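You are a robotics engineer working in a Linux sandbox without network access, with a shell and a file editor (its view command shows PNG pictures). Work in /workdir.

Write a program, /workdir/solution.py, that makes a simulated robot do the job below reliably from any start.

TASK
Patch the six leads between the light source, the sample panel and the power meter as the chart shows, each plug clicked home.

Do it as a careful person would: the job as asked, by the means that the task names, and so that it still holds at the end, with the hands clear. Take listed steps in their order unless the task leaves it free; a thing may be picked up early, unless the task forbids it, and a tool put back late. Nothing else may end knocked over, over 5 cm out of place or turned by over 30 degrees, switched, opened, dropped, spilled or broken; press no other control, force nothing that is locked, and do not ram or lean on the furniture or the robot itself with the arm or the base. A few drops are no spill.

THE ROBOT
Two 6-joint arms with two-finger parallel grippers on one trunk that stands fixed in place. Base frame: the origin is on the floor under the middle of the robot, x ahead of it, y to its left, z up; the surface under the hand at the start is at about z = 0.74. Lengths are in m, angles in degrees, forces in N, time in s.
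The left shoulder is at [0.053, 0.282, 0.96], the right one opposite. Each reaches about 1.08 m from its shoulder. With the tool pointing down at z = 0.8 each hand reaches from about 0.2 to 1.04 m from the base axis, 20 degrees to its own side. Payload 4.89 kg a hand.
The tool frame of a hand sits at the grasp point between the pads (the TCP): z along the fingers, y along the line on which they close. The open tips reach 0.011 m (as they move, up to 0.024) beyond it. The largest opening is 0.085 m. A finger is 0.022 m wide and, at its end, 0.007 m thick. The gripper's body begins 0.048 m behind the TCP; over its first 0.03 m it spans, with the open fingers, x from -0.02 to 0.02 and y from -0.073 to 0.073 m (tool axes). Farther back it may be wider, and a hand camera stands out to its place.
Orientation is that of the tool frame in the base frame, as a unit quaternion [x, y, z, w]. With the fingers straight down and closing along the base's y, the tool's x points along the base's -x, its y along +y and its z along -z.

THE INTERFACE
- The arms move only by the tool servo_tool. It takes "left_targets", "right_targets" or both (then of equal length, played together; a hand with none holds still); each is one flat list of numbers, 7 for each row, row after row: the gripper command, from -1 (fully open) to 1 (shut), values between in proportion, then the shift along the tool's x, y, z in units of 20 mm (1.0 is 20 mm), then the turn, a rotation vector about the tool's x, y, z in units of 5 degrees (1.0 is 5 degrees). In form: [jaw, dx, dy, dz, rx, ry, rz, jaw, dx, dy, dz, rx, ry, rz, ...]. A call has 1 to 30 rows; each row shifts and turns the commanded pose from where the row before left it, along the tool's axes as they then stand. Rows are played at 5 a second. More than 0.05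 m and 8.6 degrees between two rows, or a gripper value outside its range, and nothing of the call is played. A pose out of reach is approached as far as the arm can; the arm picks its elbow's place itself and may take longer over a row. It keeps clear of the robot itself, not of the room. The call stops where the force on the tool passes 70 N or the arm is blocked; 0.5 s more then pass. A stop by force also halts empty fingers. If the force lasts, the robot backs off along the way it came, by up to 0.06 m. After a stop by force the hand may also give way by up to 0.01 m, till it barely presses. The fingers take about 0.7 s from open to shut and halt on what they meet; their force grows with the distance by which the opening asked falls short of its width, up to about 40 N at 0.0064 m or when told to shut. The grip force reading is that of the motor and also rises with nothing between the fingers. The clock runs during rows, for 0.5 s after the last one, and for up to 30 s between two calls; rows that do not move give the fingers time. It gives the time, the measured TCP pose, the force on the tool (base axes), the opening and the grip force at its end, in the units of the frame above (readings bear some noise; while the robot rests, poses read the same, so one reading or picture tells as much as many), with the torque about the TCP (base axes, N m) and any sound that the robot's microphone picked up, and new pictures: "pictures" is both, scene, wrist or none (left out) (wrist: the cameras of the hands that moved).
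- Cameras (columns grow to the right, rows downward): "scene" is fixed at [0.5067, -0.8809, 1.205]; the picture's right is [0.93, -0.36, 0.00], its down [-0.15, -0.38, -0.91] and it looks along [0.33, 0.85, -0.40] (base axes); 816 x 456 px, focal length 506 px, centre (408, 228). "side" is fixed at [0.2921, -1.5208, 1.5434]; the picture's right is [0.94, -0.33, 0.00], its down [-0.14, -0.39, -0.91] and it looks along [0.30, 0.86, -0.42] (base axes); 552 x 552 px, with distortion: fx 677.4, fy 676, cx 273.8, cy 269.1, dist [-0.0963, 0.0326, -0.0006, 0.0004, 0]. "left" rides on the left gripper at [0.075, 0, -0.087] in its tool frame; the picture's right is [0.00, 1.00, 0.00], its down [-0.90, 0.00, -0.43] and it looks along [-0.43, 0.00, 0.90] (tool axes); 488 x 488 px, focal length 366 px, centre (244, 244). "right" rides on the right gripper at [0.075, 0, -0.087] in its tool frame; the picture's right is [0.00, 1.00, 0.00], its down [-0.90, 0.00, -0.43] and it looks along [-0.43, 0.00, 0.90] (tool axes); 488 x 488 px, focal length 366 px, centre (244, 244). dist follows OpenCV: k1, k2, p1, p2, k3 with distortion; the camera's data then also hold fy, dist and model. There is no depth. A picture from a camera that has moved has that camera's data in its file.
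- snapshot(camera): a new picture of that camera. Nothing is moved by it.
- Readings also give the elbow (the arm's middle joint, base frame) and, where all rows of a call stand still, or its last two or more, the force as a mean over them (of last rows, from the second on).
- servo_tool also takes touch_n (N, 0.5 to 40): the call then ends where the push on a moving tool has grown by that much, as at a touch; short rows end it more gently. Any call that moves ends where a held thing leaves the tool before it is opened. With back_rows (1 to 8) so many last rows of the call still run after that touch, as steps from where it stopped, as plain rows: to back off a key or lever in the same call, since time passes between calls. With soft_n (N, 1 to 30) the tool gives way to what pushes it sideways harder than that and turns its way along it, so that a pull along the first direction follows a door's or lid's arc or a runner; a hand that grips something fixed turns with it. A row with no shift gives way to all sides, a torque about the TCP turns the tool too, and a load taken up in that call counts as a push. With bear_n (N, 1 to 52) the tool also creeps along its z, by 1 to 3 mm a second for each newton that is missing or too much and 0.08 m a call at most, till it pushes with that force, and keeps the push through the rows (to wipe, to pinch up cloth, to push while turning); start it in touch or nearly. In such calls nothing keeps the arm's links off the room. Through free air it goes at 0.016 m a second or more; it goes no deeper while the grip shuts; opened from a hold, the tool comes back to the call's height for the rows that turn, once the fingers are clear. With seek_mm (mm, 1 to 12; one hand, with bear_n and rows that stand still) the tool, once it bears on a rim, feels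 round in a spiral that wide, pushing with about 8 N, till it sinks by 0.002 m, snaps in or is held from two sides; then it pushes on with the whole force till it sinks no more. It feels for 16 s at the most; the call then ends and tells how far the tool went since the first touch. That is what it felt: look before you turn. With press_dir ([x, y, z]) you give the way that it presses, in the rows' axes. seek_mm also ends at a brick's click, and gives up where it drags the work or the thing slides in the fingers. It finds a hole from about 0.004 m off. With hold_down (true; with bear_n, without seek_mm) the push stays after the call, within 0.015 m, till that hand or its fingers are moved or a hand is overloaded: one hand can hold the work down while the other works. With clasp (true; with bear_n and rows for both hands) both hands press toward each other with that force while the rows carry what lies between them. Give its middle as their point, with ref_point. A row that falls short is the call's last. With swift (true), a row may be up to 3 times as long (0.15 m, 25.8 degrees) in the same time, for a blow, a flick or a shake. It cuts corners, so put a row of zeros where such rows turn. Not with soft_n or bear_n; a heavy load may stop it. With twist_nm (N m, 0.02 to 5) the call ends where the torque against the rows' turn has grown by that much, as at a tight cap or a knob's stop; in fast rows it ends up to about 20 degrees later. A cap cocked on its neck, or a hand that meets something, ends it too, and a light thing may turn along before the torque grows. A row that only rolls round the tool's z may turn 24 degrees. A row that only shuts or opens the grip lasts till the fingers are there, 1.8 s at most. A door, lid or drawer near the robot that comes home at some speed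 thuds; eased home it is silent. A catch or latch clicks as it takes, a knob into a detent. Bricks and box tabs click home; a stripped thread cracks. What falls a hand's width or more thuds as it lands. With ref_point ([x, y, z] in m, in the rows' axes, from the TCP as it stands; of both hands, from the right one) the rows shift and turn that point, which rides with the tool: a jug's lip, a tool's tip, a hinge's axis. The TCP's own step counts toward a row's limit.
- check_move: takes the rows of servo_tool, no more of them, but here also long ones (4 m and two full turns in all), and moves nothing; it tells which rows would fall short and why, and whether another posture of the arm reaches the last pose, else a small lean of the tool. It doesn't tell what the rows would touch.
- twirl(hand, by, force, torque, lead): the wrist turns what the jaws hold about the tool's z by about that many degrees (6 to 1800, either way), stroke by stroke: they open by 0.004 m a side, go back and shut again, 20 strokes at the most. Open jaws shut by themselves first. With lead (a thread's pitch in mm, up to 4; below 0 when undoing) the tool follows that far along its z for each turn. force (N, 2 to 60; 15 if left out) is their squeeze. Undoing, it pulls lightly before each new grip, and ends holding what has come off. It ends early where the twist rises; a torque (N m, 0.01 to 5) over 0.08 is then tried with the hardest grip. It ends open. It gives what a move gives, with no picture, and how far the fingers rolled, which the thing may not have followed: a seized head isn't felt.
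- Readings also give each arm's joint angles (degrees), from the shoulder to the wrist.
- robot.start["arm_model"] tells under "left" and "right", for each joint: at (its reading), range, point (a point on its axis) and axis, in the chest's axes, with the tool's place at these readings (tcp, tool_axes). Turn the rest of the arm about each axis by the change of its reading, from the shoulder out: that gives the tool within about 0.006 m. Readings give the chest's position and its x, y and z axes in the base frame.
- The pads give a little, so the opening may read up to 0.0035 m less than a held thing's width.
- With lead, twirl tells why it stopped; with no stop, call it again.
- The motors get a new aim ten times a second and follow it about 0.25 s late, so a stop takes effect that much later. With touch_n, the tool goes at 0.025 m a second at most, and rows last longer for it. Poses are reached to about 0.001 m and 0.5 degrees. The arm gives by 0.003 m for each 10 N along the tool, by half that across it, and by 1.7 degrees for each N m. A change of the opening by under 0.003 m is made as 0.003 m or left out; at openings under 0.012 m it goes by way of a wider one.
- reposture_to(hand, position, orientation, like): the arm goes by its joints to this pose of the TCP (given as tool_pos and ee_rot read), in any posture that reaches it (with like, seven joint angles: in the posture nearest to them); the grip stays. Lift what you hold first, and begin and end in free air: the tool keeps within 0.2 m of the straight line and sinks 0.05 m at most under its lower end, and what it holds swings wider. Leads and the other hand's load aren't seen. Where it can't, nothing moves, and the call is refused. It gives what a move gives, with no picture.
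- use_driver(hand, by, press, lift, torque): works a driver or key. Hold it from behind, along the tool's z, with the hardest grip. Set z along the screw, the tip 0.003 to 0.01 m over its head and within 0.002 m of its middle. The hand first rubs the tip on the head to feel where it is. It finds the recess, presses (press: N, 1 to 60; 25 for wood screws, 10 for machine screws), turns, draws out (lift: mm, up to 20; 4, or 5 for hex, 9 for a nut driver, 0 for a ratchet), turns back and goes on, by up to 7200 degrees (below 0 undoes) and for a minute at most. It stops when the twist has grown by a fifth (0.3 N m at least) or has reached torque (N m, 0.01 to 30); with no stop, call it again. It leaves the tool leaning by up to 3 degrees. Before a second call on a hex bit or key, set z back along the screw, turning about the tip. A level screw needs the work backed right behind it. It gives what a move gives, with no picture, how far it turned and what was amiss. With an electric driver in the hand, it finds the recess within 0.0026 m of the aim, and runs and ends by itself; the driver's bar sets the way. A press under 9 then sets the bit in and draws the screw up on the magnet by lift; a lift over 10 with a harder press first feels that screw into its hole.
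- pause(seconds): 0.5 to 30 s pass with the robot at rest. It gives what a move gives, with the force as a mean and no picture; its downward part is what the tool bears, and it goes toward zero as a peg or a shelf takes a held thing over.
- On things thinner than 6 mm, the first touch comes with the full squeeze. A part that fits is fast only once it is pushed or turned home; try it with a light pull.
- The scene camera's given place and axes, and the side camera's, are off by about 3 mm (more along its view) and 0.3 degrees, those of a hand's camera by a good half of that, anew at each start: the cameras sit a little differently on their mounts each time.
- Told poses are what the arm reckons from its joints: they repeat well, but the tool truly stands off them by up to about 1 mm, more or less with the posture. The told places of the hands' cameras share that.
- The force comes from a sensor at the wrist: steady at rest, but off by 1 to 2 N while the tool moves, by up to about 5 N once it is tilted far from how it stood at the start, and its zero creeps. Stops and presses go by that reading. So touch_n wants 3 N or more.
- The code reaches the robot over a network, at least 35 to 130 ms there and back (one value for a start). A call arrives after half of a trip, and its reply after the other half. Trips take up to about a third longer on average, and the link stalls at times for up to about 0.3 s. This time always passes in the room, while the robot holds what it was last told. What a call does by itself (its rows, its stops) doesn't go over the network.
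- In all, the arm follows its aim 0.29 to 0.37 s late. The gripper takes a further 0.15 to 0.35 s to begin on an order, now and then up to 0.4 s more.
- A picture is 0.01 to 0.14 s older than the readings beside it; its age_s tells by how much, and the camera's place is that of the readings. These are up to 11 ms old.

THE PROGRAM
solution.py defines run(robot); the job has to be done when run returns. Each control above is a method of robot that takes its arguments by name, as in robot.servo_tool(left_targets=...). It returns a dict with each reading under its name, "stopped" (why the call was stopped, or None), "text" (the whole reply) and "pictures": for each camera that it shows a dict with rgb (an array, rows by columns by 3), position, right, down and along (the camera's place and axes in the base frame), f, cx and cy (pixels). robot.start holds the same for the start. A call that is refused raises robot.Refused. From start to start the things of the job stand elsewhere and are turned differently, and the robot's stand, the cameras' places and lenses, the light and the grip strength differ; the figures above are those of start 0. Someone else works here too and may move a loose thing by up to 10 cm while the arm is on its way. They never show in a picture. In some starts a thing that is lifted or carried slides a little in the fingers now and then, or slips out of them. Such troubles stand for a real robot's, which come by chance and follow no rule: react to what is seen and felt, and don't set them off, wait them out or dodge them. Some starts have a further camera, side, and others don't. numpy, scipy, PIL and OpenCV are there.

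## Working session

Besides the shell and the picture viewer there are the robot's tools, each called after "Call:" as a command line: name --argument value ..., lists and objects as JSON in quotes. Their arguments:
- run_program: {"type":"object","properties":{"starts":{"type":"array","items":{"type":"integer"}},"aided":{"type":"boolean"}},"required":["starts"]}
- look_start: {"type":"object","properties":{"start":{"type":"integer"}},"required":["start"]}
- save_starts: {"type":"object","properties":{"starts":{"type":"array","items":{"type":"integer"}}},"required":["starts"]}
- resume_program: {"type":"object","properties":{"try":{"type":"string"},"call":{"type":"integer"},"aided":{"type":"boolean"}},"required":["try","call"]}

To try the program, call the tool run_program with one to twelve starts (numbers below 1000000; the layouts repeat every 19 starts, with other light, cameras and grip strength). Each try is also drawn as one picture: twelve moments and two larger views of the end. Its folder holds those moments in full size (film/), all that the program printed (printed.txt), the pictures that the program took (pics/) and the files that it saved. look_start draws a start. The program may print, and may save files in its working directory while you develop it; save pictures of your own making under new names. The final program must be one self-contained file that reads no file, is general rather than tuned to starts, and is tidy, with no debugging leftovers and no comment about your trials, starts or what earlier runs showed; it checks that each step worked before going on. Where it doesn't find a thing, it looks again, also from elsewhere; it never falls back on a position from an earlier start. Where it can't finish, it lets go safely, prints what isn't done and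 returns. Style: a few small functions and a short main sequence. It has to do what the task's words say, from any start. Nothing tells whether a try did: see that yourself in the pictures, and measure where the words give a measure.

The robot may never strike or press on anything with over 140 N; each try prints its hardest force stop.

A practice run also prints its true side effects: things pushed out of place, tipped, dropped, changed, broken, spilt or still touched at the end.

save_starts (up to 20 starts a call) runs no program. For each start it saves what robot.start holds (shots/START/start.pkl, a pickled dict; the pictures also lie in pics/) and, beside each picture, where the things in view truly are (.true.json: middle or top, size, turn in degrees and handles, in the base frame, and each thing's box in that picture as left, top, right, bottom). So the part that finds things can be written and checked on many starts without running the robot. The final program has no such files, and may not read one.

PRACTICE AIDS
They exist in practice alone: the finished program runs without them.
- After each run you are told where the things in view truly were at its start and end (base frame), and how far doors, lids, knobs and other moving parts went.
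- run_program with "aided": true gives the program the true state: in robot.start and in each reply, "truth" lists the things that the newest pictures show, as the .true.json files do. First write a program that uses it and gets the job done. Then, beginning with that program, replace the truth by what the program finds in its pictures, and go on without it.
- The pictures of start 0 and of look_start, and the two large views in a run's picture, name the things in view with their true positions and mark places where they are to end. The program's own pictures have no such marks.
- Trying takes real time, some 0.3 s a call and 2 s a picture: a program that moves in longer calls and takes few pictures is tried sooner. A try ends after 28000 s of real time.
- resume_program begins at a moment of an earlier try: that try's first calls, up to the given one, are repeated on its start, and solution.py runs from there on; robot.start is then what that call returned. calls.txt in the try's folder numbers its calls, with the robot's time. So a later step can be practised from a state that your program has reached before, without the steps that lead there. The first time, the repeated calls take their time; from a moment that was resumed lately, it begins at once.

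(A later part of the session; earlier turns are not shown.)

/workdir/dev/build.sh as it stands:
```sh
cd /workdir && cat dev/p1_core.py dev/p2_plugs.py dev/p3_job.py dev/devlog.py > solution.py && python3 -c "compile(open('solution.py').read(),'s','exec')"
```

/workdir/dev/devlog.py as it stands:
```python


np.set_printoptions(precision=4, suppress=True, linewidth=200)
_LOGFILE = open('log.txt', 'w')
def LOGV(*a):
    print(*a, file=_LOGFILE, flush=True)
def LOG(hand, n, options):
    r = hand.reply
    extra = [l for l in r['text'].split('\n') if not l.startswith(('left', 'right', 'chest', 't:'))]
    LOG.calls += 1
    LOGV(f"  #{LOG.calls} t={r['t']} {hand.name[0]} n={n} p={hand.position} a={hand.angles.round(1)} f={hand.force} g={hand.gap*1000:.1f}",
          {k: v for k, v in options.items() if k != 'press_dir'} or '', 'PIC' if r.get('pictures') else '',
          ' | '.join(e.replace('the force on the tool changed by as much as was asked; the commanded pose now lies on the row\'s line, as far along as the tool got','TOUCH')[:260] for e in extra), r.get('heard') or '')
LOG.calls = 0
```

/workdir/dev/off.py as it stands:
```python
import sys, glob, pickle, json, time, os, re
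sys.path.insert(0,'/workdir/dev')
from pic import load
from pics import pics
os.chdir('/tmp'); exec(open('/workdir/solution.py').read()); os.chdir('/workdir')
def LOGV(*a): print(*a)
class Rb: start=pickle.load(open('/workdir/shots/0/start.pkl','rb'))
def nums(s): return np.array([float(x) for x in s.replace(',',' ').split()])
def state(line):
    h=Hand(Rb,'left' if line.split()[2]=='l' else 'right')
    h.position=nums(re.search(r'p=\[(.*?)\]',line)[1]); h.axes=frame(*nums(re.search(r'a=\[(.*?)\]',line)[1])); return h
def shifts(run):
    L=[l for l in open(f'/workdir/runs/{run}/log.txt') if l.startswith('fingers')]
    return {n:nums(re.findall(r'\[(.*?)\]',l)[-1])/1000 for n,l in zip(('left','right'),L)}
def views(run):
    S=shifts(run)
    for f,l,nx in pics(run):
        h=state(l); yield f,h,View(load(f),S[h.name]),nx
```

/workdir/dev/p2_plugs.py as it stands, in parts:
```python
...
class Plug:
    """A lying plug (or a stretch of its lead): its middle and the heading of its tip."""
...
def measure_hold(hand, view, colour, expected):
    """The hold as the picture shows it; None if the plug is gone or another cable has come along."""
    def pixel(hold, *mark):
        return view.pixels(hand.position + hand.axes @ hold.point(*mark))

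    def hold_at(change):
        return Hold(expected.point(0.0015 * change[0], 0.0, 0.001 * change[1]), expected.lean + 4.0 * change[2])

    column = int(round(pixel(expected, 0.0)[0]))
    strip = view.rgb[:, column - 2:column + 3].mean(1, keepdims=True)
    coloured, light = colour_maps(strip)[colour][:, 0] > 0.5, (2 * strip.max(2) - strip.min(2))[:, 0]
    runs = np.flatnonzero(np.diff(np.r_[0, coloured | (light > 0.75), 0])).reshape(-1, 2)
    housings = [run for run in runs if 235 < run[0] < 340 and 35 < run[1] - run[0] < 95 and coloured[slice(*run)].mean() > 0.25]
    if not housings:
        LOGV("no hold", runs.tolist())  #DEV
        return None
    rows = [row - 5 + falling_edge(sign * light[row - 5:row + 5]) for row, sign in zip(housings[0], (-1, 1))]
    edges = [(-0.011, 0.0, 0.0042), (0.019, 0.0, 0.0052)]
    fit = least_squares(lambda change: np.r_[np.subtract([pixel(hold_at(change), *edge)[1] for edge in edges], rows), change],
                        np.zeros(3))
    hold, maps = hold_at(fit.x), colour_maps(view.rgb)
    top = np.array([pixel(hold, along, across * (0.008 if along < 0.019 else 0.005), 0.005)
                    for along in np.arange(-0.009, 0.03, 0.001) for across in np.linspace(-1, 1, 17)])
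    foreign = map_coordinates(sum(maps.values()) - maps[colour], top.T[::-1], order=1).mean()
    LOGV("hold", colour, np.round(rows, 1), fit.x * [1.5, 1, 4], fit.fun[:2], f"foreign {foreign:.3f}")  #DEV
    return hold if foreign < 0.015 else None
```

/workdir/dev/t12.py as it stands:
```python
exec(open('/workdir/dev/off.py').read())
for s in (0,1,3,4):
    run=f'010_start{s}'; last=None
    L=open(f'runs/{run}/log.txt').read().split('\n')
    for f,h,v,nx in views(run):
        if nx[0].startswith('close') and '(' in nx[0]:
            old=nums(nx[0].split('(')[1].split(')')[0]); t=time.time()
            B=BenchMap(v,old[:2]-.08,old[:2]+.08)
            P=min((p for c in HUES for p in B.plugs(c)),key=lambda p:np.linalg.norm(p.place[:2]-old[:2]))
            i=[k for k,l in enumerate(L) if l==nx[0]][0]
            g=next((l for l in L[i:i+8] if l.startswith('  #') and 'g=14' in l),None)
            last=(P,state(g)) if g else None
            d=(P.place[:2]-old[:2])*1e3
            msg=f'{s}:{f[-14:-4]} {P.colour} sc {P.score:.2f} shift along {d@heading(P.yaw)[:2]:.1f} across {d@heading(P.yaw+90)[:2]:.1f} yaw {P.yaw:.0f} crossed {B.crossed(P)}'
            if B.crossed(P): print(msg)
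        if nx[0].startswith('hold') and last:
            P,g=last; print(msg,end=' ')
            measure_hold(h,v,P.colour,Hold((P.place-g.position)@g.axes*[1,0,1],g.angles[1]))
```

```bash
cd /workdir && sed -i 's/edges = \[(-0.011, 0.0, 0.0042), (0.019, 0.0, 0.0052)\]/edges = [(-0.0106, 0.0, 0.0050), (0.0183, 0.0, 0.0052)]/' dev/p2_plugs.py && sh dev/build.sh && python3 dev/t12.py 2>&1 | cut -c1-200 | tail -45
```

```text
0:s/079_left purple sc 1.48 shift along -2.5 across 0.0 yaw -103 crossed False hold purple [283.2 338.5] [-0.0724 -0.0893  1.6625] [-0.0769  0.1174] foreign 0.000
0:/094_right orange sc 1.57 shift along -2.4 across 0.1 yaw 82 crossed False hold orange [283.2 341.3] [0.2777 0.0776 1.3828] [-0.095   0.0551] foreign 0.001
0:/119_right red sc 1.65 shift along -2.4 across -0.1 yaw -107 crossed False hold red [277.4 336.4] [-1.4744 -0.7068  1.2748] [0.0881 0.2451] foreign 0.000
0:/132_right orange sc 1.29 shift along -2.4 across 0.0 yaw 90 crossed True
0:/138_right orange sc 1.29 shift along -2.2 across 0.1 yaw 90 crossed True
0:s/150_left orange sc 1.65 shift along -2.2 across 0.1 yaw 92 crossed False hold orange [275.3 331.7] [-2.5812 -1.1916  1.1742] [0.2135 0.3819] foreign 0.000
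0:/176_right purple sc 1.67 shift along -2.3 across -0.0 yaw -98 crossed False hold purple [275.1 336.6] [-2.0484 -0.8852 -0.7565] [0.2432 0.1825] foreign 0.001
0:/189_right green sc 1.63 shift along -2.4 across 0.1 yaw 59 crossed False hold green [285.7 343.1] [-0.0162 -0.0653  1.6398] [-0.0755  0.1027] foreign 0.000
0:/201_right blue sc 1.66 shift along -2.3 across 0.0 yaw 82 crossed False hold blue [286.3 343.6] [0.2713 0.0748 1.5053] [-0.099   0.0616] foreign 0.000
0:/213_right blue sc 1.66 shift along -2.3 across -0.0 yaw 82 crossed False hold blue [286.7 343.7] [0.4836 0.1702 1.5841] [-0.126   0.0432] foreign 0.000
0:/225_right yellow sc 1.53 shift along -2.4 across -0.1 yaw -81 crossed False hold yellow [276.6 336.9] [-2.4545 -1.11    0.0584] [0.2453 0.2802] foreign 0.000
0:/237_right red sc 1.67 shift along -2.3 across -0.1 yaw -91 crossed False hold red [279.6 338.7] [-1.4193 -0.6735  1.1183] [0.0896 0.2302] foreign 0.000
0:s/250_left yellow sc 1.63 shift along -2.4 across 0.1 yaw -52 crossed False hold yellow [282.4 337.6] [0.3321 0.0958 1.6316] [-0.1185  0.0673] foreign 0.000
1:s/043_left purple sc 1.52 shift along -2.2 across 0.1 yaw -94 crossed False hold purple [277.5 337.5] [2.0175 0.9069 0.0873] [-0.2094 -0.2229] foreign 0.000
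1:s/065_left orange sc 1.65 shift along -2.1 across 0.1 yaw 66 crossed False hold orange [275.5 334.7] [0.9182 0.3504 1.3732] [-0.16   -0.0145] foreign 0.002
1:s/079_left red sc 1.58 shift along -2.2 across -0.0 yaw -82 crossed False hold red [278.3 336.7] [1.9658 0.8341 1.401 ] [-0.2694 -0.1328] foreign 0.000
1:/100_right green sc 1.55 shift along -2.5 across -0.1 yaw 101 crossed False hold green [277.4 334.8] [-1.9178 -0.8888  0.831 ] [0.1589 0.2777] foreign 0.000
1:/113_right purple sc 1.66 shift along -2.5 across 0.1 yaw -74 crossed False hold purple [287.  342.4] [0.5405 0.1995 1.515 ] [-0.1335  0.0336] foreign 0.000
1:/127_right green sc 1.49 shift along -2.4 across -0.1 yaw -1 crossed False hold green [281.5 340.3] [-0.3198 -0.1119 -0.9315] [ 0.0819 -0.0244] foreign 0.000
1:/157_right orange sc 1.51 shift along -2.4 across -0.0 yaw 94 crossed False hold orange [282.3 339.4] [-1.9414 -0.9083  0.6321] [0.1744 0.2684] foreign 0.026
1:/255_right red sc 1.61 shift along -2.4 across 0.1 yaw -81 crossed False hold red [285.1 343.5] [ 0.1178  0.0976 -1.1361] [ 0.0458 -0.0896] foreign 0.000
1:/293_right blue sc 1.66 shift along -2.3 across 0.1 yaw 104 crossed False hold blue [279.5 336.5] [-2.0159 -0.9484  1.095 ] [0.1576 0.3055] foreign 0.000
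3:/021_right purple sc 1.66 shift along -2.4 across 0.1 yaw -78 crossed False hold purple [288.7 345.6] [0.5062 0.1907 1.4229] [-0.1205  0.0298] foreign 0.000
3:/038_right purple sc 1.67 shift along -2.5 across -0.0 yaw -78 crossed False hold purple [285.3 341.9] [0.4738 0.1559 1.8858] [-0.1388  0.0625] foreign 0.000
3:/060_right red sc 1.62 shift along -2.4 across 0.0 yaw -92 crossed False hold red [288.6 346.1] [0.3815 0.1243 1.5278] [-0.112  0.051] foreign 0.000
3:/106_right green sc 1.67 shift along -2.4 across -0.1 yaw 71 crossed False hold green [281.7 340. ] [-1.2158 -0.5992  1.1485] [0.0706 0.2087] foreign 0.000
3:/125_right orange sc 1.54 shift along -2.5 across -0.0 yaw 79 crossed False hold orange [280.2 338.8] [-1.6455 -0.7938  1.3609] [0.103  0.2694] foreign 0.000
3:/156_right green sc 1.46 shift along -2.5 across 0.0 yaw 56 crossed False hold green [282.1 340.7] [-0.8192 -0.4302  1.6647] [0.0045 0.194 ] foreign 0.000
3:/169_right red sc 1.64 shift along -2.3 across -0.0 yaw -66 crossed False hold red [289.2 346.1] [0.5605 0.1947 1.9495] [-0.15   0.056] foreign 0.000
3:/192_right blue sc 1.45 shift along -2.5 across 0.0 yaw 66 crossed False hold blue [282.8 340.7] [-1.1089 -0.5635  1.5098] [0.0431 0.2184] foreign 0.000
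3:/205_right blue sc 1.66 shift along -2.6 across -0.1 yaw 35 crossed False hold blue [283.8 339.8] [-0.3528 -0.2594  2.8492] [-0.0956  0.213 ] foreign 0.134
3:/218_right yellow sc 1.65 shift along -2.6 across 0.2 yaw -69 crossed False hold yellow [285.4 342.7] [ 0.0637 -0.0325  1.7582] [-0.0907  0.1023] foreign 0.000
3:s/237_left yellow sc 1.62 shift along -2.4 across -0.0 yaw 8 crossed False hold yellow [275.7 334.3] [-0.3511 -0.2069  1.3866] [-0.0316  0.1275] foreign 0.000
4:/079_right green sc 1.48 shift along -2.3 across 0.4 yaw 97 crossed False hold green [279.1 338.2] [-1.9187 -0.9058  1.0702] [0.144  0.2823] foreign 0.000
4:s/100_left purple sc 1.60 shift along -2.3 across 0.0 yaw -117 crossed False hold purple [281.2 335.9] [1.6105 0.6742 1.5473] [-0.2563 -0.0897] foreign 0.000
4:/115_right green sc 1.52 shift along -2.4 across -0.0 yaw 88 crossed False hold green [277.3 339.6] [-1.7547 -0.7463 -1.1321] [0.2309 0.1239] foreign 0.000
4:/189_right orange sc 1.53 shift along -2.3 across -0.0 yaw 90 crossed False hold orange [280.8 340.1] [-1.3544 -0.6464  0.6853] [0.1058 0.1949] foreign 0.003
4:s/203_left orange sc 1.42 shift along -2.4 across 0.2 yaw 38 crossed False hold orange [277.5 333.2] [0.4116 0.1463 1.0785] [-0.1007  0.0234] foreign 0.002
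4:/217_right purple sc 1.65 shift along -2.2 across 0.0 yaw -103 crossed False hold purple [283.6 342.2] [-0.082  -0.0904  1.4706] [-0.0612  0.1001] foreign 0.000
4:/229_right blue sc 1.61 shift along -2.4 across -0.0 yaw 52 crossed False hold blue [279.3 337.9] [-1.1956 -0.5901  1.5108] [0.0489 0.2286] foreign 0.001
4:/241_right blue sc 1.45 shift along -2.5 across 0.0 yaw 43 crossed False hold blue [280.6 338.4] [-0.5309 -0.3007  1.665 ] [-0.0248  0.1636] foreign 0.000
4:/254_right yellow sc 1.50 shift along -2.6 across -0.1 yaw -93 crossed False hold yellow [283.1 340.8] [-0.0193 -0.0723  1.7936] [-0.0822  0.1124] foreign 0.000
4:/279_right red sc 1.67 shift along -2.4 across 0.2 yaw -86 crossed False hold red [282.9 340.8] [-0.2096 -0.1467  1.3901] [-0.0439  0.1096] foreign 0.000
4:s/303_left yellow sc 1.60 shift along -2.2 across -0.1 yaw -78 crossed False hold yellow [278.4 335.1] [0.8831 0.3859 0.2047] [-0.1053 -0.0919] foreign 0.000
4:/317_right red sc 1.51 shift along -2.2 across -0.2 yaw 153 crossed False hold red [282.1 336.7] [-1.2081 -0.6861  4.2814] [-0.0712  0.392 ] foreign 0.000
```

```bash
cd /workdir && sed -i 's/edges = \[(-0.0106, 0.0, 0.0050), (0.0183, 0.0, 0.0052)\]/edges = [(-0.0105, 0.0, 0.0051), (0.018, 0.0, 0.0052)]/' dev/p2_plugs.py && sh dev/build.sh && python3 dev/t12.py 2>&1 | cut -c60-200 | head -8
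```

```text
 97 crossed False hold green [283.6 340.9] [0.2114 0.0648 0.9136] [-0.0661  0.0337] foreign 0.000
 -103 crossed False hold purple [283.2 338.5] [-0.0696 -0.0621  0.8791] [-0.0385  0.0672] foreign 0.000
 82 crossed False hold orange [283.2 341.3] [0.2779 0.1055 0.6007] [-0.0578  0.0065] foreign 0.001
107 crossed False hold red [277.4 336.4] [-1.4713 -0.6785  0.4737] [0.1233 0.1976] foreign 0.000
 90 crossed True
 90 crossed True
 92 crossed False hold orange [275.3 331.7] [-2.5751 -1.1641  0.3675] [0.2492 0.3333] foreign 0.000
w -98 crossed False hold purple [275.1 336.6] [-2.042  -0.8507 -1.5962] [0.2831 0.1286] foreign 0.003
```

Call:
run_program --starts '[1,3,6,7]'

```text
start 1: the program ran to its end; ended at 1023 s after 471 calls; force stops 3, the hardest at 70 N; side effects: none; picture: runs/011_start1/film.png
truly, at the start (base frame, m): yellow test lead middle [0.677, 0.296, 0.742]; yellow test plug middle [0.627, 0.096, 0.745], turned 172.0 degrees; yellow test plug middle [0.672, 0.165, 0.745], turned 173.0 degrees; orange test lead middle [0.705, -0.241, 0.744]; orange test plug middle [0.781, -0.069, 0.745], turned -28.0 degrees; orange test plug middle [0.779, -0.141, 0.745], turned -28.0 degrees; purple test lead middle [0.796, 0.255, 0.742]; purple test plug middle [0.782, 0.058, 0.745], turned 180.0 degrees; purple test plug middle [0.814, 0.123, 0.745], turned 180.0 degrees; green test lead middle [0.729, -0.324, 0.742]; green test plug middle [0.672, -0.133, 0.745], turned 12.0 degrees; green test plug middle [0.717, -0.19, 0.745], turned 12.0 degrees; red test lead middle [0.69, 0.232, 0.743]; red test plug middle [0.702, 0.039, 0.745], turned -171.0 degrees; red test plug middle [0.726, 0.095, 0.745], turned -172.0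 degrees; blue test lead middle [0.69, -0.427, 0.742]
truly, at the end (base frame, m): yellow test lead middle [0.709, 0.036, 0.754]; yellow test plug middle [0.577, -0.055, 0.681], turned 80.0 degrees; yellow test plug middle [0.835, 0.255, 0.786], turned -88.0 degrees; orange test lead middle [0.726, 0.049, 0.754]; orange test plug middle [0.836, 0.211, 0.786], turned -90.0 degrees; orange test plug middle [0.835, 0.059, 0.786], turned -89.0 degrees; purple test lead middle [0.639, -0.197, 0.749]; purple test plug middle [0.835, -0.117, 0.786], turned -88.0 degrees; purple test plug middle [0.686, -0.241, 0.745], turned -67.0 degrees; green test lead middle [0.792, -0.172, 0.758]; green test plug middle [0.836, 0.016, 0.786], turned -90.0 degrees; green test plug middle [0.835, -0.312, 0.786], turned -90.0 degrees; red test lead middle [0.772, -0.152, 0.754]; red test plug middle [0.835, -0.356, 0.786], turned -92.0 degrees; red test plug middle [0.835, -0.072, 0.786], turned -92.0 degrees; blue test lead middle [0.697, -0.283, 0.754]
Stopped: no further plug can be found, reached and pushed home
Not patched: C, 2 IN

start 3: the program ran to its end; ended at 1171 s after 575 calls; force stops 1, the hardest at 70 N; side effects: none; picture: runs/011_start3/film.png
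truly, at the start (base frame, m): yellow test lead middle [0.565, 0.093, 0.662]; yellow test plug middle [0.627, -0.044, 0.745], turned -159.0 degrees; yellow test plug middle [0.627, 0.031, 0.746], turned -137.0 degrees; orange test lead middle [0.763, -0.52, 0.742]; orange test plug middle [0.794, -0.325, 0.745], turned -13.0 degrees; orange test plug middle [0.81, -0.396, 0.745], turned -13.0 degrees; purple test lead middle [0.769, 0.085, 0.742]; purple test plug middle [0.772, -0.112, 0.745], turned -165.0 degrees; purple test plug middle [0.786, -0.041, 0.745], turned -165.0 degrees; green test lead middle [0.699, -0.424, 0.742]; green test plug middle [0.712, -0.225, 0.745], turned -19.0 degrees; green test plug middle [0.721, -0.297, 0.745], turned -19.0 degrees; red test lead middle [0.724, 0.116, 0.742]; red test plug middle [0.703, -0.082, 0.745], turned 178.0 degrees; red test plug middle [0.737, -0.019, 0.745], turned 178.0 degrees; blue test lead middle [0.607, -0.465, 0.741]
truly, at the end (base frame, m): yellow test lead middle [0.702, 0.044, 0.754]; yellow test plug middle [0.835, -0.128, 0.786], turned -91.0 degrees; yellow test plug middle [0.836, 0.155, 0.786], turned -90.0 degrees; orange test lead middle [0.734, -0.043, 0.757]; orange test plug middle [0.836, 0.111, 0.786], turned -90.0 degrees; orange test plug middle [0.836, -0.04, 0.786], turned -90.0 degrees; purple test lead middle [0.711, 0.018, 0.751]; purple test plug middle [0.637, 0.017, 0.751], turned 26.0 degrees; purple test plug middle [0.836, 0.068, 0.786], turned -90.0 degrees; green test lead middle [0.717, -0.237, 0.753]; green test plug middle [0.835, -0.412, 0.786], turned -90.0 degrees; green test plug middle [0.835, -0.084, 0.786], turned -90.0 degrees; red test lead middle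 [0.696, -0.283, 0.756]; red test plug middle [0.834, -0.173, 0.786], turned -89.0 degrees; red test plug middle [0.835, -0.456, 0.786], turned -90.0 degrees; blue test lead middle [0.739, -0.209, 0.754]
Stopped: no further plug can be found, reached and pushed home
Not patched: 3 IN

start 6: the program ran to its end; ended at 580 s after 303 calls; force stops 0; side effects: wl yellow a on the floor; wl yellow b on the floor; picture: runs/011_start6/film.png
truly, at the start (base frame, m): yellow test lead middle [0.687, 0.117, 0.742]; yellow test plug middle [0.664, -0.083, 0.745], turned 178.0 degrees; yellow test plug middle [0.699, -0.019, 0.745], turned 178.0 degrees; orange test lead middle [0.801, -0.39, 0.742]; orange test plug middle [0.782, -0.193, 0.745], turned 1.0 degrees; orange test plug middle [0.816, -0.258, 0.745], turned 1.0 degrees; purple test lead middle [0.827, 0.127, 0.742]; purple test plug middle [0.817, -0.07, 0.745], turned -179.0 degrees; purple test plug middle [0.848, -0.004, 0.745], turned -179.0 degrees; green test lead middle [0.737, -0.417, 0.742]; green test plug middle [0.7, -0.221, 0.745], turned -5.0 degrees; green test plug middle [0.726, -0.289, 0.745], turned -5.0 degrees; red test lead middle [0.799, 0.016, 0.744]; red test plug middle [0.826, -0.167, 0.745], turned 173.0 degrees; red test plug middle [0.866, -0.106, 0.745], turned 173.0 degrees; blue test lead middle [0.683, -0.544, 0.742]
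truly, at the end (base frame, m): yellow test lead middle [0.647, -0.017, 0.002]; yellow test plug middle [0.46, 0.152, 0.006], turned 32.0 degrees; yellow test plug middle [0.597, -0.162, 0.005], turned 89.0 degrees; orange test lead middle [0.812, -0.117, 0.765]; orange test plug middle [0.886, 0.061, 0.786], turned -90.0 degrees; orange test plug middle [0.885, -0.09, 0.786], turned -90.0 degrees; purple test lead middle [0.751, -0.103, 0.751]; purple test plug middle [0.885, -0.266, 0.785], turned -91.0 degrees; purple test plug middle [0.886, 0.017, 0.786], turned -90.0 degrees; green test lead middle [0.827, -0.333, 0.756]; green test plug middle [0.885, -0.463, 0.786], turned -90.0 degrees; green test plug middle [0.885, -0.134, 0.786], turned -90.0 degrees; red test lead middle [0.818, -0.303, 0.761]; red test plug middle [0.885, -0.222, 0.786], turned -90.0 degrees; red test plug middle [0.885, -0.506, 0.786], turned -91.0 degrees; blue test lead middle [0.744, -0.429, 0.755]
Stopped: no further plug can be found, reached and pushed home
Not patched: A, 2 IN

start 7: the program ran to its end; ended at 764 s after 393 calls; force stops 0; side effects: none; picture: runs/011_start7/film.png
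truly, at the start (base frame, m): yellow test lead middle [0.641, 0.339, 0.742]; yellow test plug middle [0.627, 0.138, 0.745], turned 180.0 degrees; yellow test plug middle [0.659, 0.203, 0.745], turned 180.0 degrees; orange test lead middle [0.809, -0.27, 0.742]; orange test plug middle [0.784, -0.074, 0.745], turned 3.0 degrees; orange test plug middle [0.82, -0.137, 0.745], turned 3.0 degrees; purple test lead middle [0.802, 0.227, 0.742]; purple test plug middle [0.76, 0.04, 0.745], turned 164.0 degrees; purple test plug middle [0.809, 0.094, 0.745], turned 164.0 degrees; green test lead middle [0.726, -0.233, 0.742]; green test plug middle [0.682, -0.038, 0.745], turned 9.0 degrees; green test plug middle [0.724, -0.098, 0.745], turned 9.0 degrees; red test lead middle [0.738, 0.305, 0.742]; red test plug middle [0.709, 0.108, 0.745], turned 176.0 degrees; red test plug middle [0.746, 0.171, 0.745], turned 176.0 degrees; blue test lead middle [0.598, -0.347, 0.738]
truly, at the end (base frame, m): yellow test lead middle [0.713, 0.153, 0.757]; yellow test plug middle [0.836, 0.021, 0.786], turned -90.0 degrees; yellow test plug middle [0.836, 0.306, 0.786], turned -90.0 degrees; orange test lead middle [0.743, 0.113, 0.759]; orange test plug middle [0.835, 0.261, 0.786], turned -88.0 degrees; orange test plug middle [0.836, 0.11, 0.786], turned -90.0 degrees; purple test lead middle [0.713, 0.116, 0.752]; purple test plug middle [0.836, -0.066, 0.786], turned -90.0 degrees; purple test plug middle [0.836, 0.217, 0.786], turned -90.0 degrees; green test lead middle [0.79, -0.133, 0.756]; green test plug middle [0.835, -0.262, 0.786], turned -90.0 degrees; green test plug middle [0.835, 0.065, 0.786], turned -89.0 degrees; red test lead middle [0.752, -0.103, 0.761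]; red test plug middle [0.836, -0.022, 0.786], turned -90.0 degrees; red test plug middle [0.835, -0.306, 0.786], turned -90.0 degrees; blue test lead middle [0.692, -0.225, 0.754]
All six leads are patched.
```

```bash
cd /workdir; cat > dev/js.sh <<'EOF'
#!/bin/sh
# job summary
awk '/^  #/{n=$1; next} /^survey/{print "S" NF-1; next} /^hold/{print "hold" ($NF>0.015?"!"$NF:""); next} /^JOB/{print $0 " " n; next} {print}' runs/$1/log.txt | tail -n +16 | sed 's/array//g; s/Plug(colour=//g; s/place=//g; s/np.float64//g; s/, score=[^)]*)//g' | cut -c1-${2:-150} | paste -sd' ' | sed 's/JOB/\nJOB/g'
EOF
for s in 1 3; do echo "== $s"; sh dev/js.sh 011_start$s; done
```

```text
== 1
S12 
JOB purple C left #10 drag S12 
JOB purple C left #17 drag S12 
JOB purple C left #23 drag S12 
JOB purple C left #29 S12 
JOB purple C left #31 drag S12 
JOB purple C left #37 drag S12 
JOB purple 3 IN left #43 drag S12 
JOB purple 3 IN left #49 drag S12 
JOB purple 3 IN left #55 drag S12 
JOB purple 3 IN left #61 S12 
JOB purple C left #63 drag S12 
JOB purple 3 IN left #69 drag S12 
JOB orange B left #75 drag S12 
JOB orange B left #81 close (0.7782,-0.0690,65.1,1.65,False) touch 0.5 hold hold fed 6.3 pushed B snap 13.3 S11 
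JOB orange 1 IN right #95 close (0.7799,-0.1363,49.2,1.63,False) touch 0.8 hold hold fed 5.2 pushed 1 IN snap 12.5 S10 
JOB red 2 OUT right #110 close (0.7238,0.0954,-81.6,1.66,False) touch 0.7 hold hold fed 1.4 sought 7.8 pushed 2 OUT snap 11.6 S9 
JOB red Z right #125 close (0.7006,0.0383,-81.5,1.65,False) touch 0.8 hold hold fed 0.5 sought 5.7 pushed Z snap 10.2 S8 
JOB green Y right #140 close (0.7164,-0.1789,101.7,1.60,False) touch 0.6 hold!0.019 pick failed tow -0.146 'green', ([ 0.749 , -0.3235,  0.7455]), yaw=(93.6546861920873)) 'green', ([ 0.7358, -0.1228,  0.7455]), yaw=-105) touch 0.8 S8 
JOB green 1 OUT right #162 tow -0.046 'green', ([ 0.6868, -0.0482,  0.7455]), yaw=(60.51405743879286)) 'green', ([ 0.6434, -0.0634,  0.7455]), yaw=30) touch 0.9 S8 
JOB green 1 OUT right #173 close (0.6695,-0.1299,88.8,1.59,False) touch 0.7 hold hold fed 4.6 pushed 1 OUT snap 13.3 S7 
JOB green Y right #187 close (0.6468,-0.0660,76.2,1.66,False) touch 0.6 hold hold fed 3.0 pushed Y snap 13.2 S6 
JOB blue X right #201 close (0.6753,-0.2866,104.4,1.66,False) touch 0.7 hold hold fed 5.4 pushed X snap 13.3 S5 
JOB blue 3 OUT right #215 close (0.6282,-0.2314,104.0,1.67,False) touch 0.7 hold hold fed 6.0 pushed 3 OUT snap 12.1 S4 
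JOB purple 3 IN right #229 drag S4 
JOB purple 3 IN right #235 drag S4 
JOB purple C left #241 S4 
JOB purple 3 IN right #244 close (0.7463,0.0585,-87.6,1.64,False) touch 0.8 hold hold fed 1.4 sought 6.1 pushed 3 IN  10.2 press home S2 
JOB purple C left #270 drag S2 
JOB purple C left #280 drag S2 
JOB purple 3 IN left #289 close (0.7676,0.1182,-105.3,1.66,False) touch 0.3 hold!0.048 pick failed tow -0.024 'purple', ([0.7736, 0.1392, 0.7455]), yaw=(-105.53517345738084)) 'purple', ([0.7247, 0.1585, 0.7455]), yaw=-45) touch 0.7 S2 
JOB purple 3 IN right #313 close (0.7245,0.1594,-50.5,1.55,False) touch 0.9 hold hold fed -4.9 sought -5.0 S2 
JOB purple C left #330 tow -0.106 'purple', ([ 0.7227, -0.037 ,  0.7455]), yaw=(-57.8676983193327)) 'purple', ([ 0.7009, -0.1574,  0.7455]), yaw=30) touch 0.5 S3 
JOB yellow 2 IN left #342 close (0.6602,-0.0106,-15.4,1.13,True) tow -0.141 'yellow', ([0.6693, 0.0509, 0.7455]), yaw=(-170.43677491719757)) 'yellow', ([0.6902, 0.1057, 0.7455]), yaw=-105) touch 0.4 S3 
JOB yellow 2 IN left #356 close (0.7422,0.0129,-75.0,1.10,False) touch 4.8 pick failed tow -0.111 'yellow', ([0.7289, 0.1259, 0.7455]), yaw=(-110.84446847290428)) 'yellow', ([ 0.7194, -0.0684,  0.7455]), yaw=75) touch 2.9 S3 
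JOB yellow 2 IN left #375 close (0.6925,-0.0938,-52.0,1.25,True) tow -0.106 'yellow', ([ 0.7088, -0.0322,  0.7455]), yaw=(-193.77043118286463)) 'yellow', ([0.662 , 0.0214, 0.7455]), yaw=-75) touch 0.5 S2 
JOB yellow 2 IN left #390 close (0.6789,0.0473,-57.5,1.61,False) touch 0.4 hold!0.020 pick failed tow -0.046 'yellow', ([0.6572, 0.0875, 0.7455]), yaw=(-66.94412475331404)) 'yellow', ([0.7397, 0.1514, 0.7455]), yaw=-120) touch 0.6 S2 
JOB yellow A left #414 drag S2 
JOB yellow A left #423 tow -0.046 'yellow', ([0.7702, 0.1735, 0.7455]), yaw=(-161.54610671192222)) 'yellow', ([0.7288, 0.0936, 0.7455]), yaw=90) touch 0.7 S2 
JOB yellow A left #437 close (0.7329,0.0937,92.4,1.58,False) touch 0.4 hold hold fed 5.9 pushed A snap 13.4 S1 
JOB purple C right #454 tow -0.166 'purple', ([0.7364, 0.0044, 0.7455]), yaw=(-56.42498594410091)) 'purple', ([ 0.7471, -0.246 ,  0.7455]), yaw=60) touch 0.4 S1
== 3
S12 
JOB purple C right #10 drag S12 
JOB orange B right #16 drag S12 
JOB orange B right #22 drag S12 
JOB orange B right #28 close (0.7767,-0.3243,70.3,1.64,False) touch -0.1 hold relay S12 
JOB orange 1 IN right #39 close (0.7736,-0.3892,89.8,1.64,False) touch 0.0 hold hold fed 6.1 pushed 1 IN snap 12.5 S11 
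JOB purple C right #53 tow -0.056 'purple', ([0.7667, 0.0122, 0.7455]), yaw=(-79.18497810450947)) 'purple', ([ 0.7172, -0.1467,  0.7455]), yaw=60) touch 2.5 S11 
JOB purple 3 IN right #64 tow -0.061 'purple', ([ 0.742 , -0.0836,  0.7455]), yaw=(-86.08786805878816)) 'purple', ([ 0.6592, -0.1212,  0.7455]), yaw=-15) touch 0.1 S11 
JOB purple 3 IN right #75 tow -0.086 'purple', ([ 0.5964, -0.0708,  0.7455]), yaw=(-108.35848145205568)) 'purple', ([ 0.6811, -0.1668,  0.7455]), yaw=105) touch 0.2 S11 
JOB purple 3 IN right #86 tow 0.031 'purple', ([ 0.7129, -0.1774,  0.7455]), yaw=(84.04857283442482)) 'purple', ([ 0.6647, -0.1303,  0.7455]), yaw=120) touch 2.6 S11 
JOB purple 3 IN right #97 tow -0.101 'purple', ([ 0.6752, -0.2168,  0.7455]), yaw=(-141.3083041235456)) 'purple', ([ 0.7222, -0.1535,  0.7455]), yaw=-90) touch 0.0 S11 
JOB purple C right #108 close (0.7492,-0.1389,-5.9,1.50,True) tow -0.024 'purple', ([ 0.7259, -0.1362,  0.7455]), yaw=(-6.1547008493676)) 'purple', ([ 0.7073, -0.1812,  0.7455]), yaw=45) touch -0.2 S11 
JOB purple C right #120 close (0.7100,-0.1797,33.0,1.65,False) touch 0.0 hold hold fed 4.8 pushed C snap 11.2 S10 
JOB purple 3 IN right #134 close (0.6688,-0.0760,141.8,1.52,False) touch 0.2 roll S10 
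JOB green 1 OUT right #148 close (0.7368,-0.2359,51.9,1.40,False) touch 0.0 hold!0.127 pick failed tow -0.161 'green', ([ 0.6864, -0.3833,  0.7455]), yaw=(92.16644141155189)) 'green', ([ 0.7361, -0.3564,  0.7455]), yaw=90) touch 0.2 S10 
JOB green Y right #169 tow -0.051 'green', ([ 0.7498, -0.4114,  0.7455]), yaw=(114.46708596078645)) 'green', ([ 0.6686, -0.4689,  0.7455]), yaw=60) touch 0.1 S10 
JOB green Y right #181 close (0.6968,-0.3561,82.4,1.61,False) touch 0.1 hold hold fed 5.0 pushed Y snap 12.9 S9 
JOB green 1 OUT right #196 close (0.6679,-0.4692,57.6,1.67,False) touch 0.1 hold hold fed 5.3 pushed 1 OUT snap 11.9 S8 
JOB red 2 OUT right #210 tow -0.046 'red', ([0.7263, 0.0363, 0.7455]), yaw=(-88.2519156690272)) 'red', ([0.6966, 0.1063, 0.7455]), yaw=-75) touch -0.1 S8 
JOB red 2 OUT right #221 close (0.6978,-0.0151,-57.0,1.54,False) touch -0.2 hold!0.104 pick failed tow -0.051 'red', ([0.6704, 0.0264, 0.7455]), yaw=(-57.20534032398098)) 'red', ([0.7136, 0.0415, 0.7455]), yaw=-105) touch 0.2 S8 
JOB red 2 OUT right #242 close (0.7122,0.0424,-99.3,1.64,False) touch 0.0 hold hold fed 5.3 pushed 2 OUT snap 11.8 S7 
JOB red Z right #256 close (0.6904,0.1020,-19.1,1.64,False) touch 0.0 hold hold fed 5.3 pushed Z snap 11.6 S6 
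JOB blue 3 OUT right #270 close (0.7213,-0.2921,-13.0,1.52,False) touch 0.0 hold hold fed 6.0 pushed 3 OUT snap 12.2 S5 
JOB blue X right #284 close (0.6952,-0.2968,-61.4,1.60,False) touch 0.1 hold hold fed 5.4 pushed X snap 11.2 S4 
JOB yellow 2 IN right #298 close (0.6229,-0.0488,-17.8,1.63,False) touch 0.0 hold hold S4 
JOB yellow 2 IN right #310 close (0.7230,-0.0898,0.1,1.61,False) touch 0.0 hold hold fed 5.4 pushed 2 IN snap 11.9 S3 
JOB yellow A left #324 close (0.6309,0.0340,20.2,1.61,False) touch -0.1 hold hold fed 5.7 pushed A snap 12.2 S2 
JOB orange B right #339 close (0.6892,-0.2239,99.9,1.53,False) touch 0.3 hold!0.017 pick failed tow -0.136 'orange', ([ 0.732 , -0.3528,  0.7455]), yaw=(141.71779935738329)) 'orange', ([ 0.7046, -0.1696,  0.7455]), yaw=-105) touch 2.4 S2 
JOB orange B right #362 tow -0.086 'orange', ([ 0.7145, -0.0658,  0.7455]), yaw=(81.08373353727029)) 'orange', ([0.7254, 0.0341, 0.7455]), yaw=-60) touch 2.8 S2 
JOB orange B left #373 tow -0.076 'orange', ([ 0.7166, -0.0568,  0.7455]), yaw=(42.112907549471174)) 'orange', ([0.7248, 0.0335, 0.7455]), yaw=-60) touch 2.7 S2 
JOB orange B left #385 tow -0.076 'orange', ([ 0.7164, -0.0559,  0.7455]), yaw=(48.89432386747944)) 'orange', ([0.7241, 0.0341, 0.7455]), yaw=-60) touch 2.4 S2 
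JOB orange B left #396 tow -0.091 'orange', ([ 0.7116, -0.0679,  0.7455]), yaw=(93.9404547296354)) 'orange', ([ 0.6968, -0.1534,  0.7455]), yaw=45) touch 4.5 S2 
JOB orange B left #407 tow -0.091 'orange', ([ 0.7114, -0.0692,  0.7455]), yaw=(103.23407773035592)) 'orange', ([ 0.7362, -0.1462,  0.7455]), yaw=60) touch -0.1 S2 
JOB purple 3 IN right #418 close (0.6508,-0.1093,46.7,1.41,False) touch 0.7 roll S2 
JOB purple 3 IN right #433 close (0.6420,-0.0249,5.0,1.39,False) touch 1.0 roll S2 
JOB purple 3 IN right #447 close (0.6648,-0.0844,3.2,1.41,False) touch 2.3 roll S2 
JOB purple 3 IN right #461 close (0.7005,0.0396,2.0,1.46,False) touch 2.0 roll S2 
JOB purple 3 IN right #475 close (0.7011,0.0921,-3.7,1.54,False) touch 0.1 roll S2 
JOB purple 3 IN right #489 close (0.7390,0.1306,-2.1,1.45,False) touch 1.5 roll S2 
JOB orange B left #505 close (0.7047,-0.1447,7.9,1.41,True) tow -0.061 'orange', ([ 0.6455, -0.1571,  0.7455]), yaw=(31.36222544825233)) 'orange', ([ 0.6622, -0.1021,  0.7455]), yaw=-45) touch 1.3 S2 
JOB orange B left #520 close (0.6592,-0.1031,-47.3,1.65,False) touch -0.2 hold!0.029 pick failed tow -0.051 'orange', ([ 0.624 , -0.0653,  0.7455]), yaw=(-39.634511444171835)) 'orange', ([ 0.6748, -0.0441,  0.7455]), yaw=-105) touch 2.3 S2 
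JOB orange B left #543 close (0.6771,-0.0427,-101.2,1.52,False) touch 1.0 hold hold fed 5.0 pushed B snap 11.7 S1 
JOB purple 3 IN right #559 close (0.6628,0.1706,21.6,1.52,False) touch -0.3 roll S1
```

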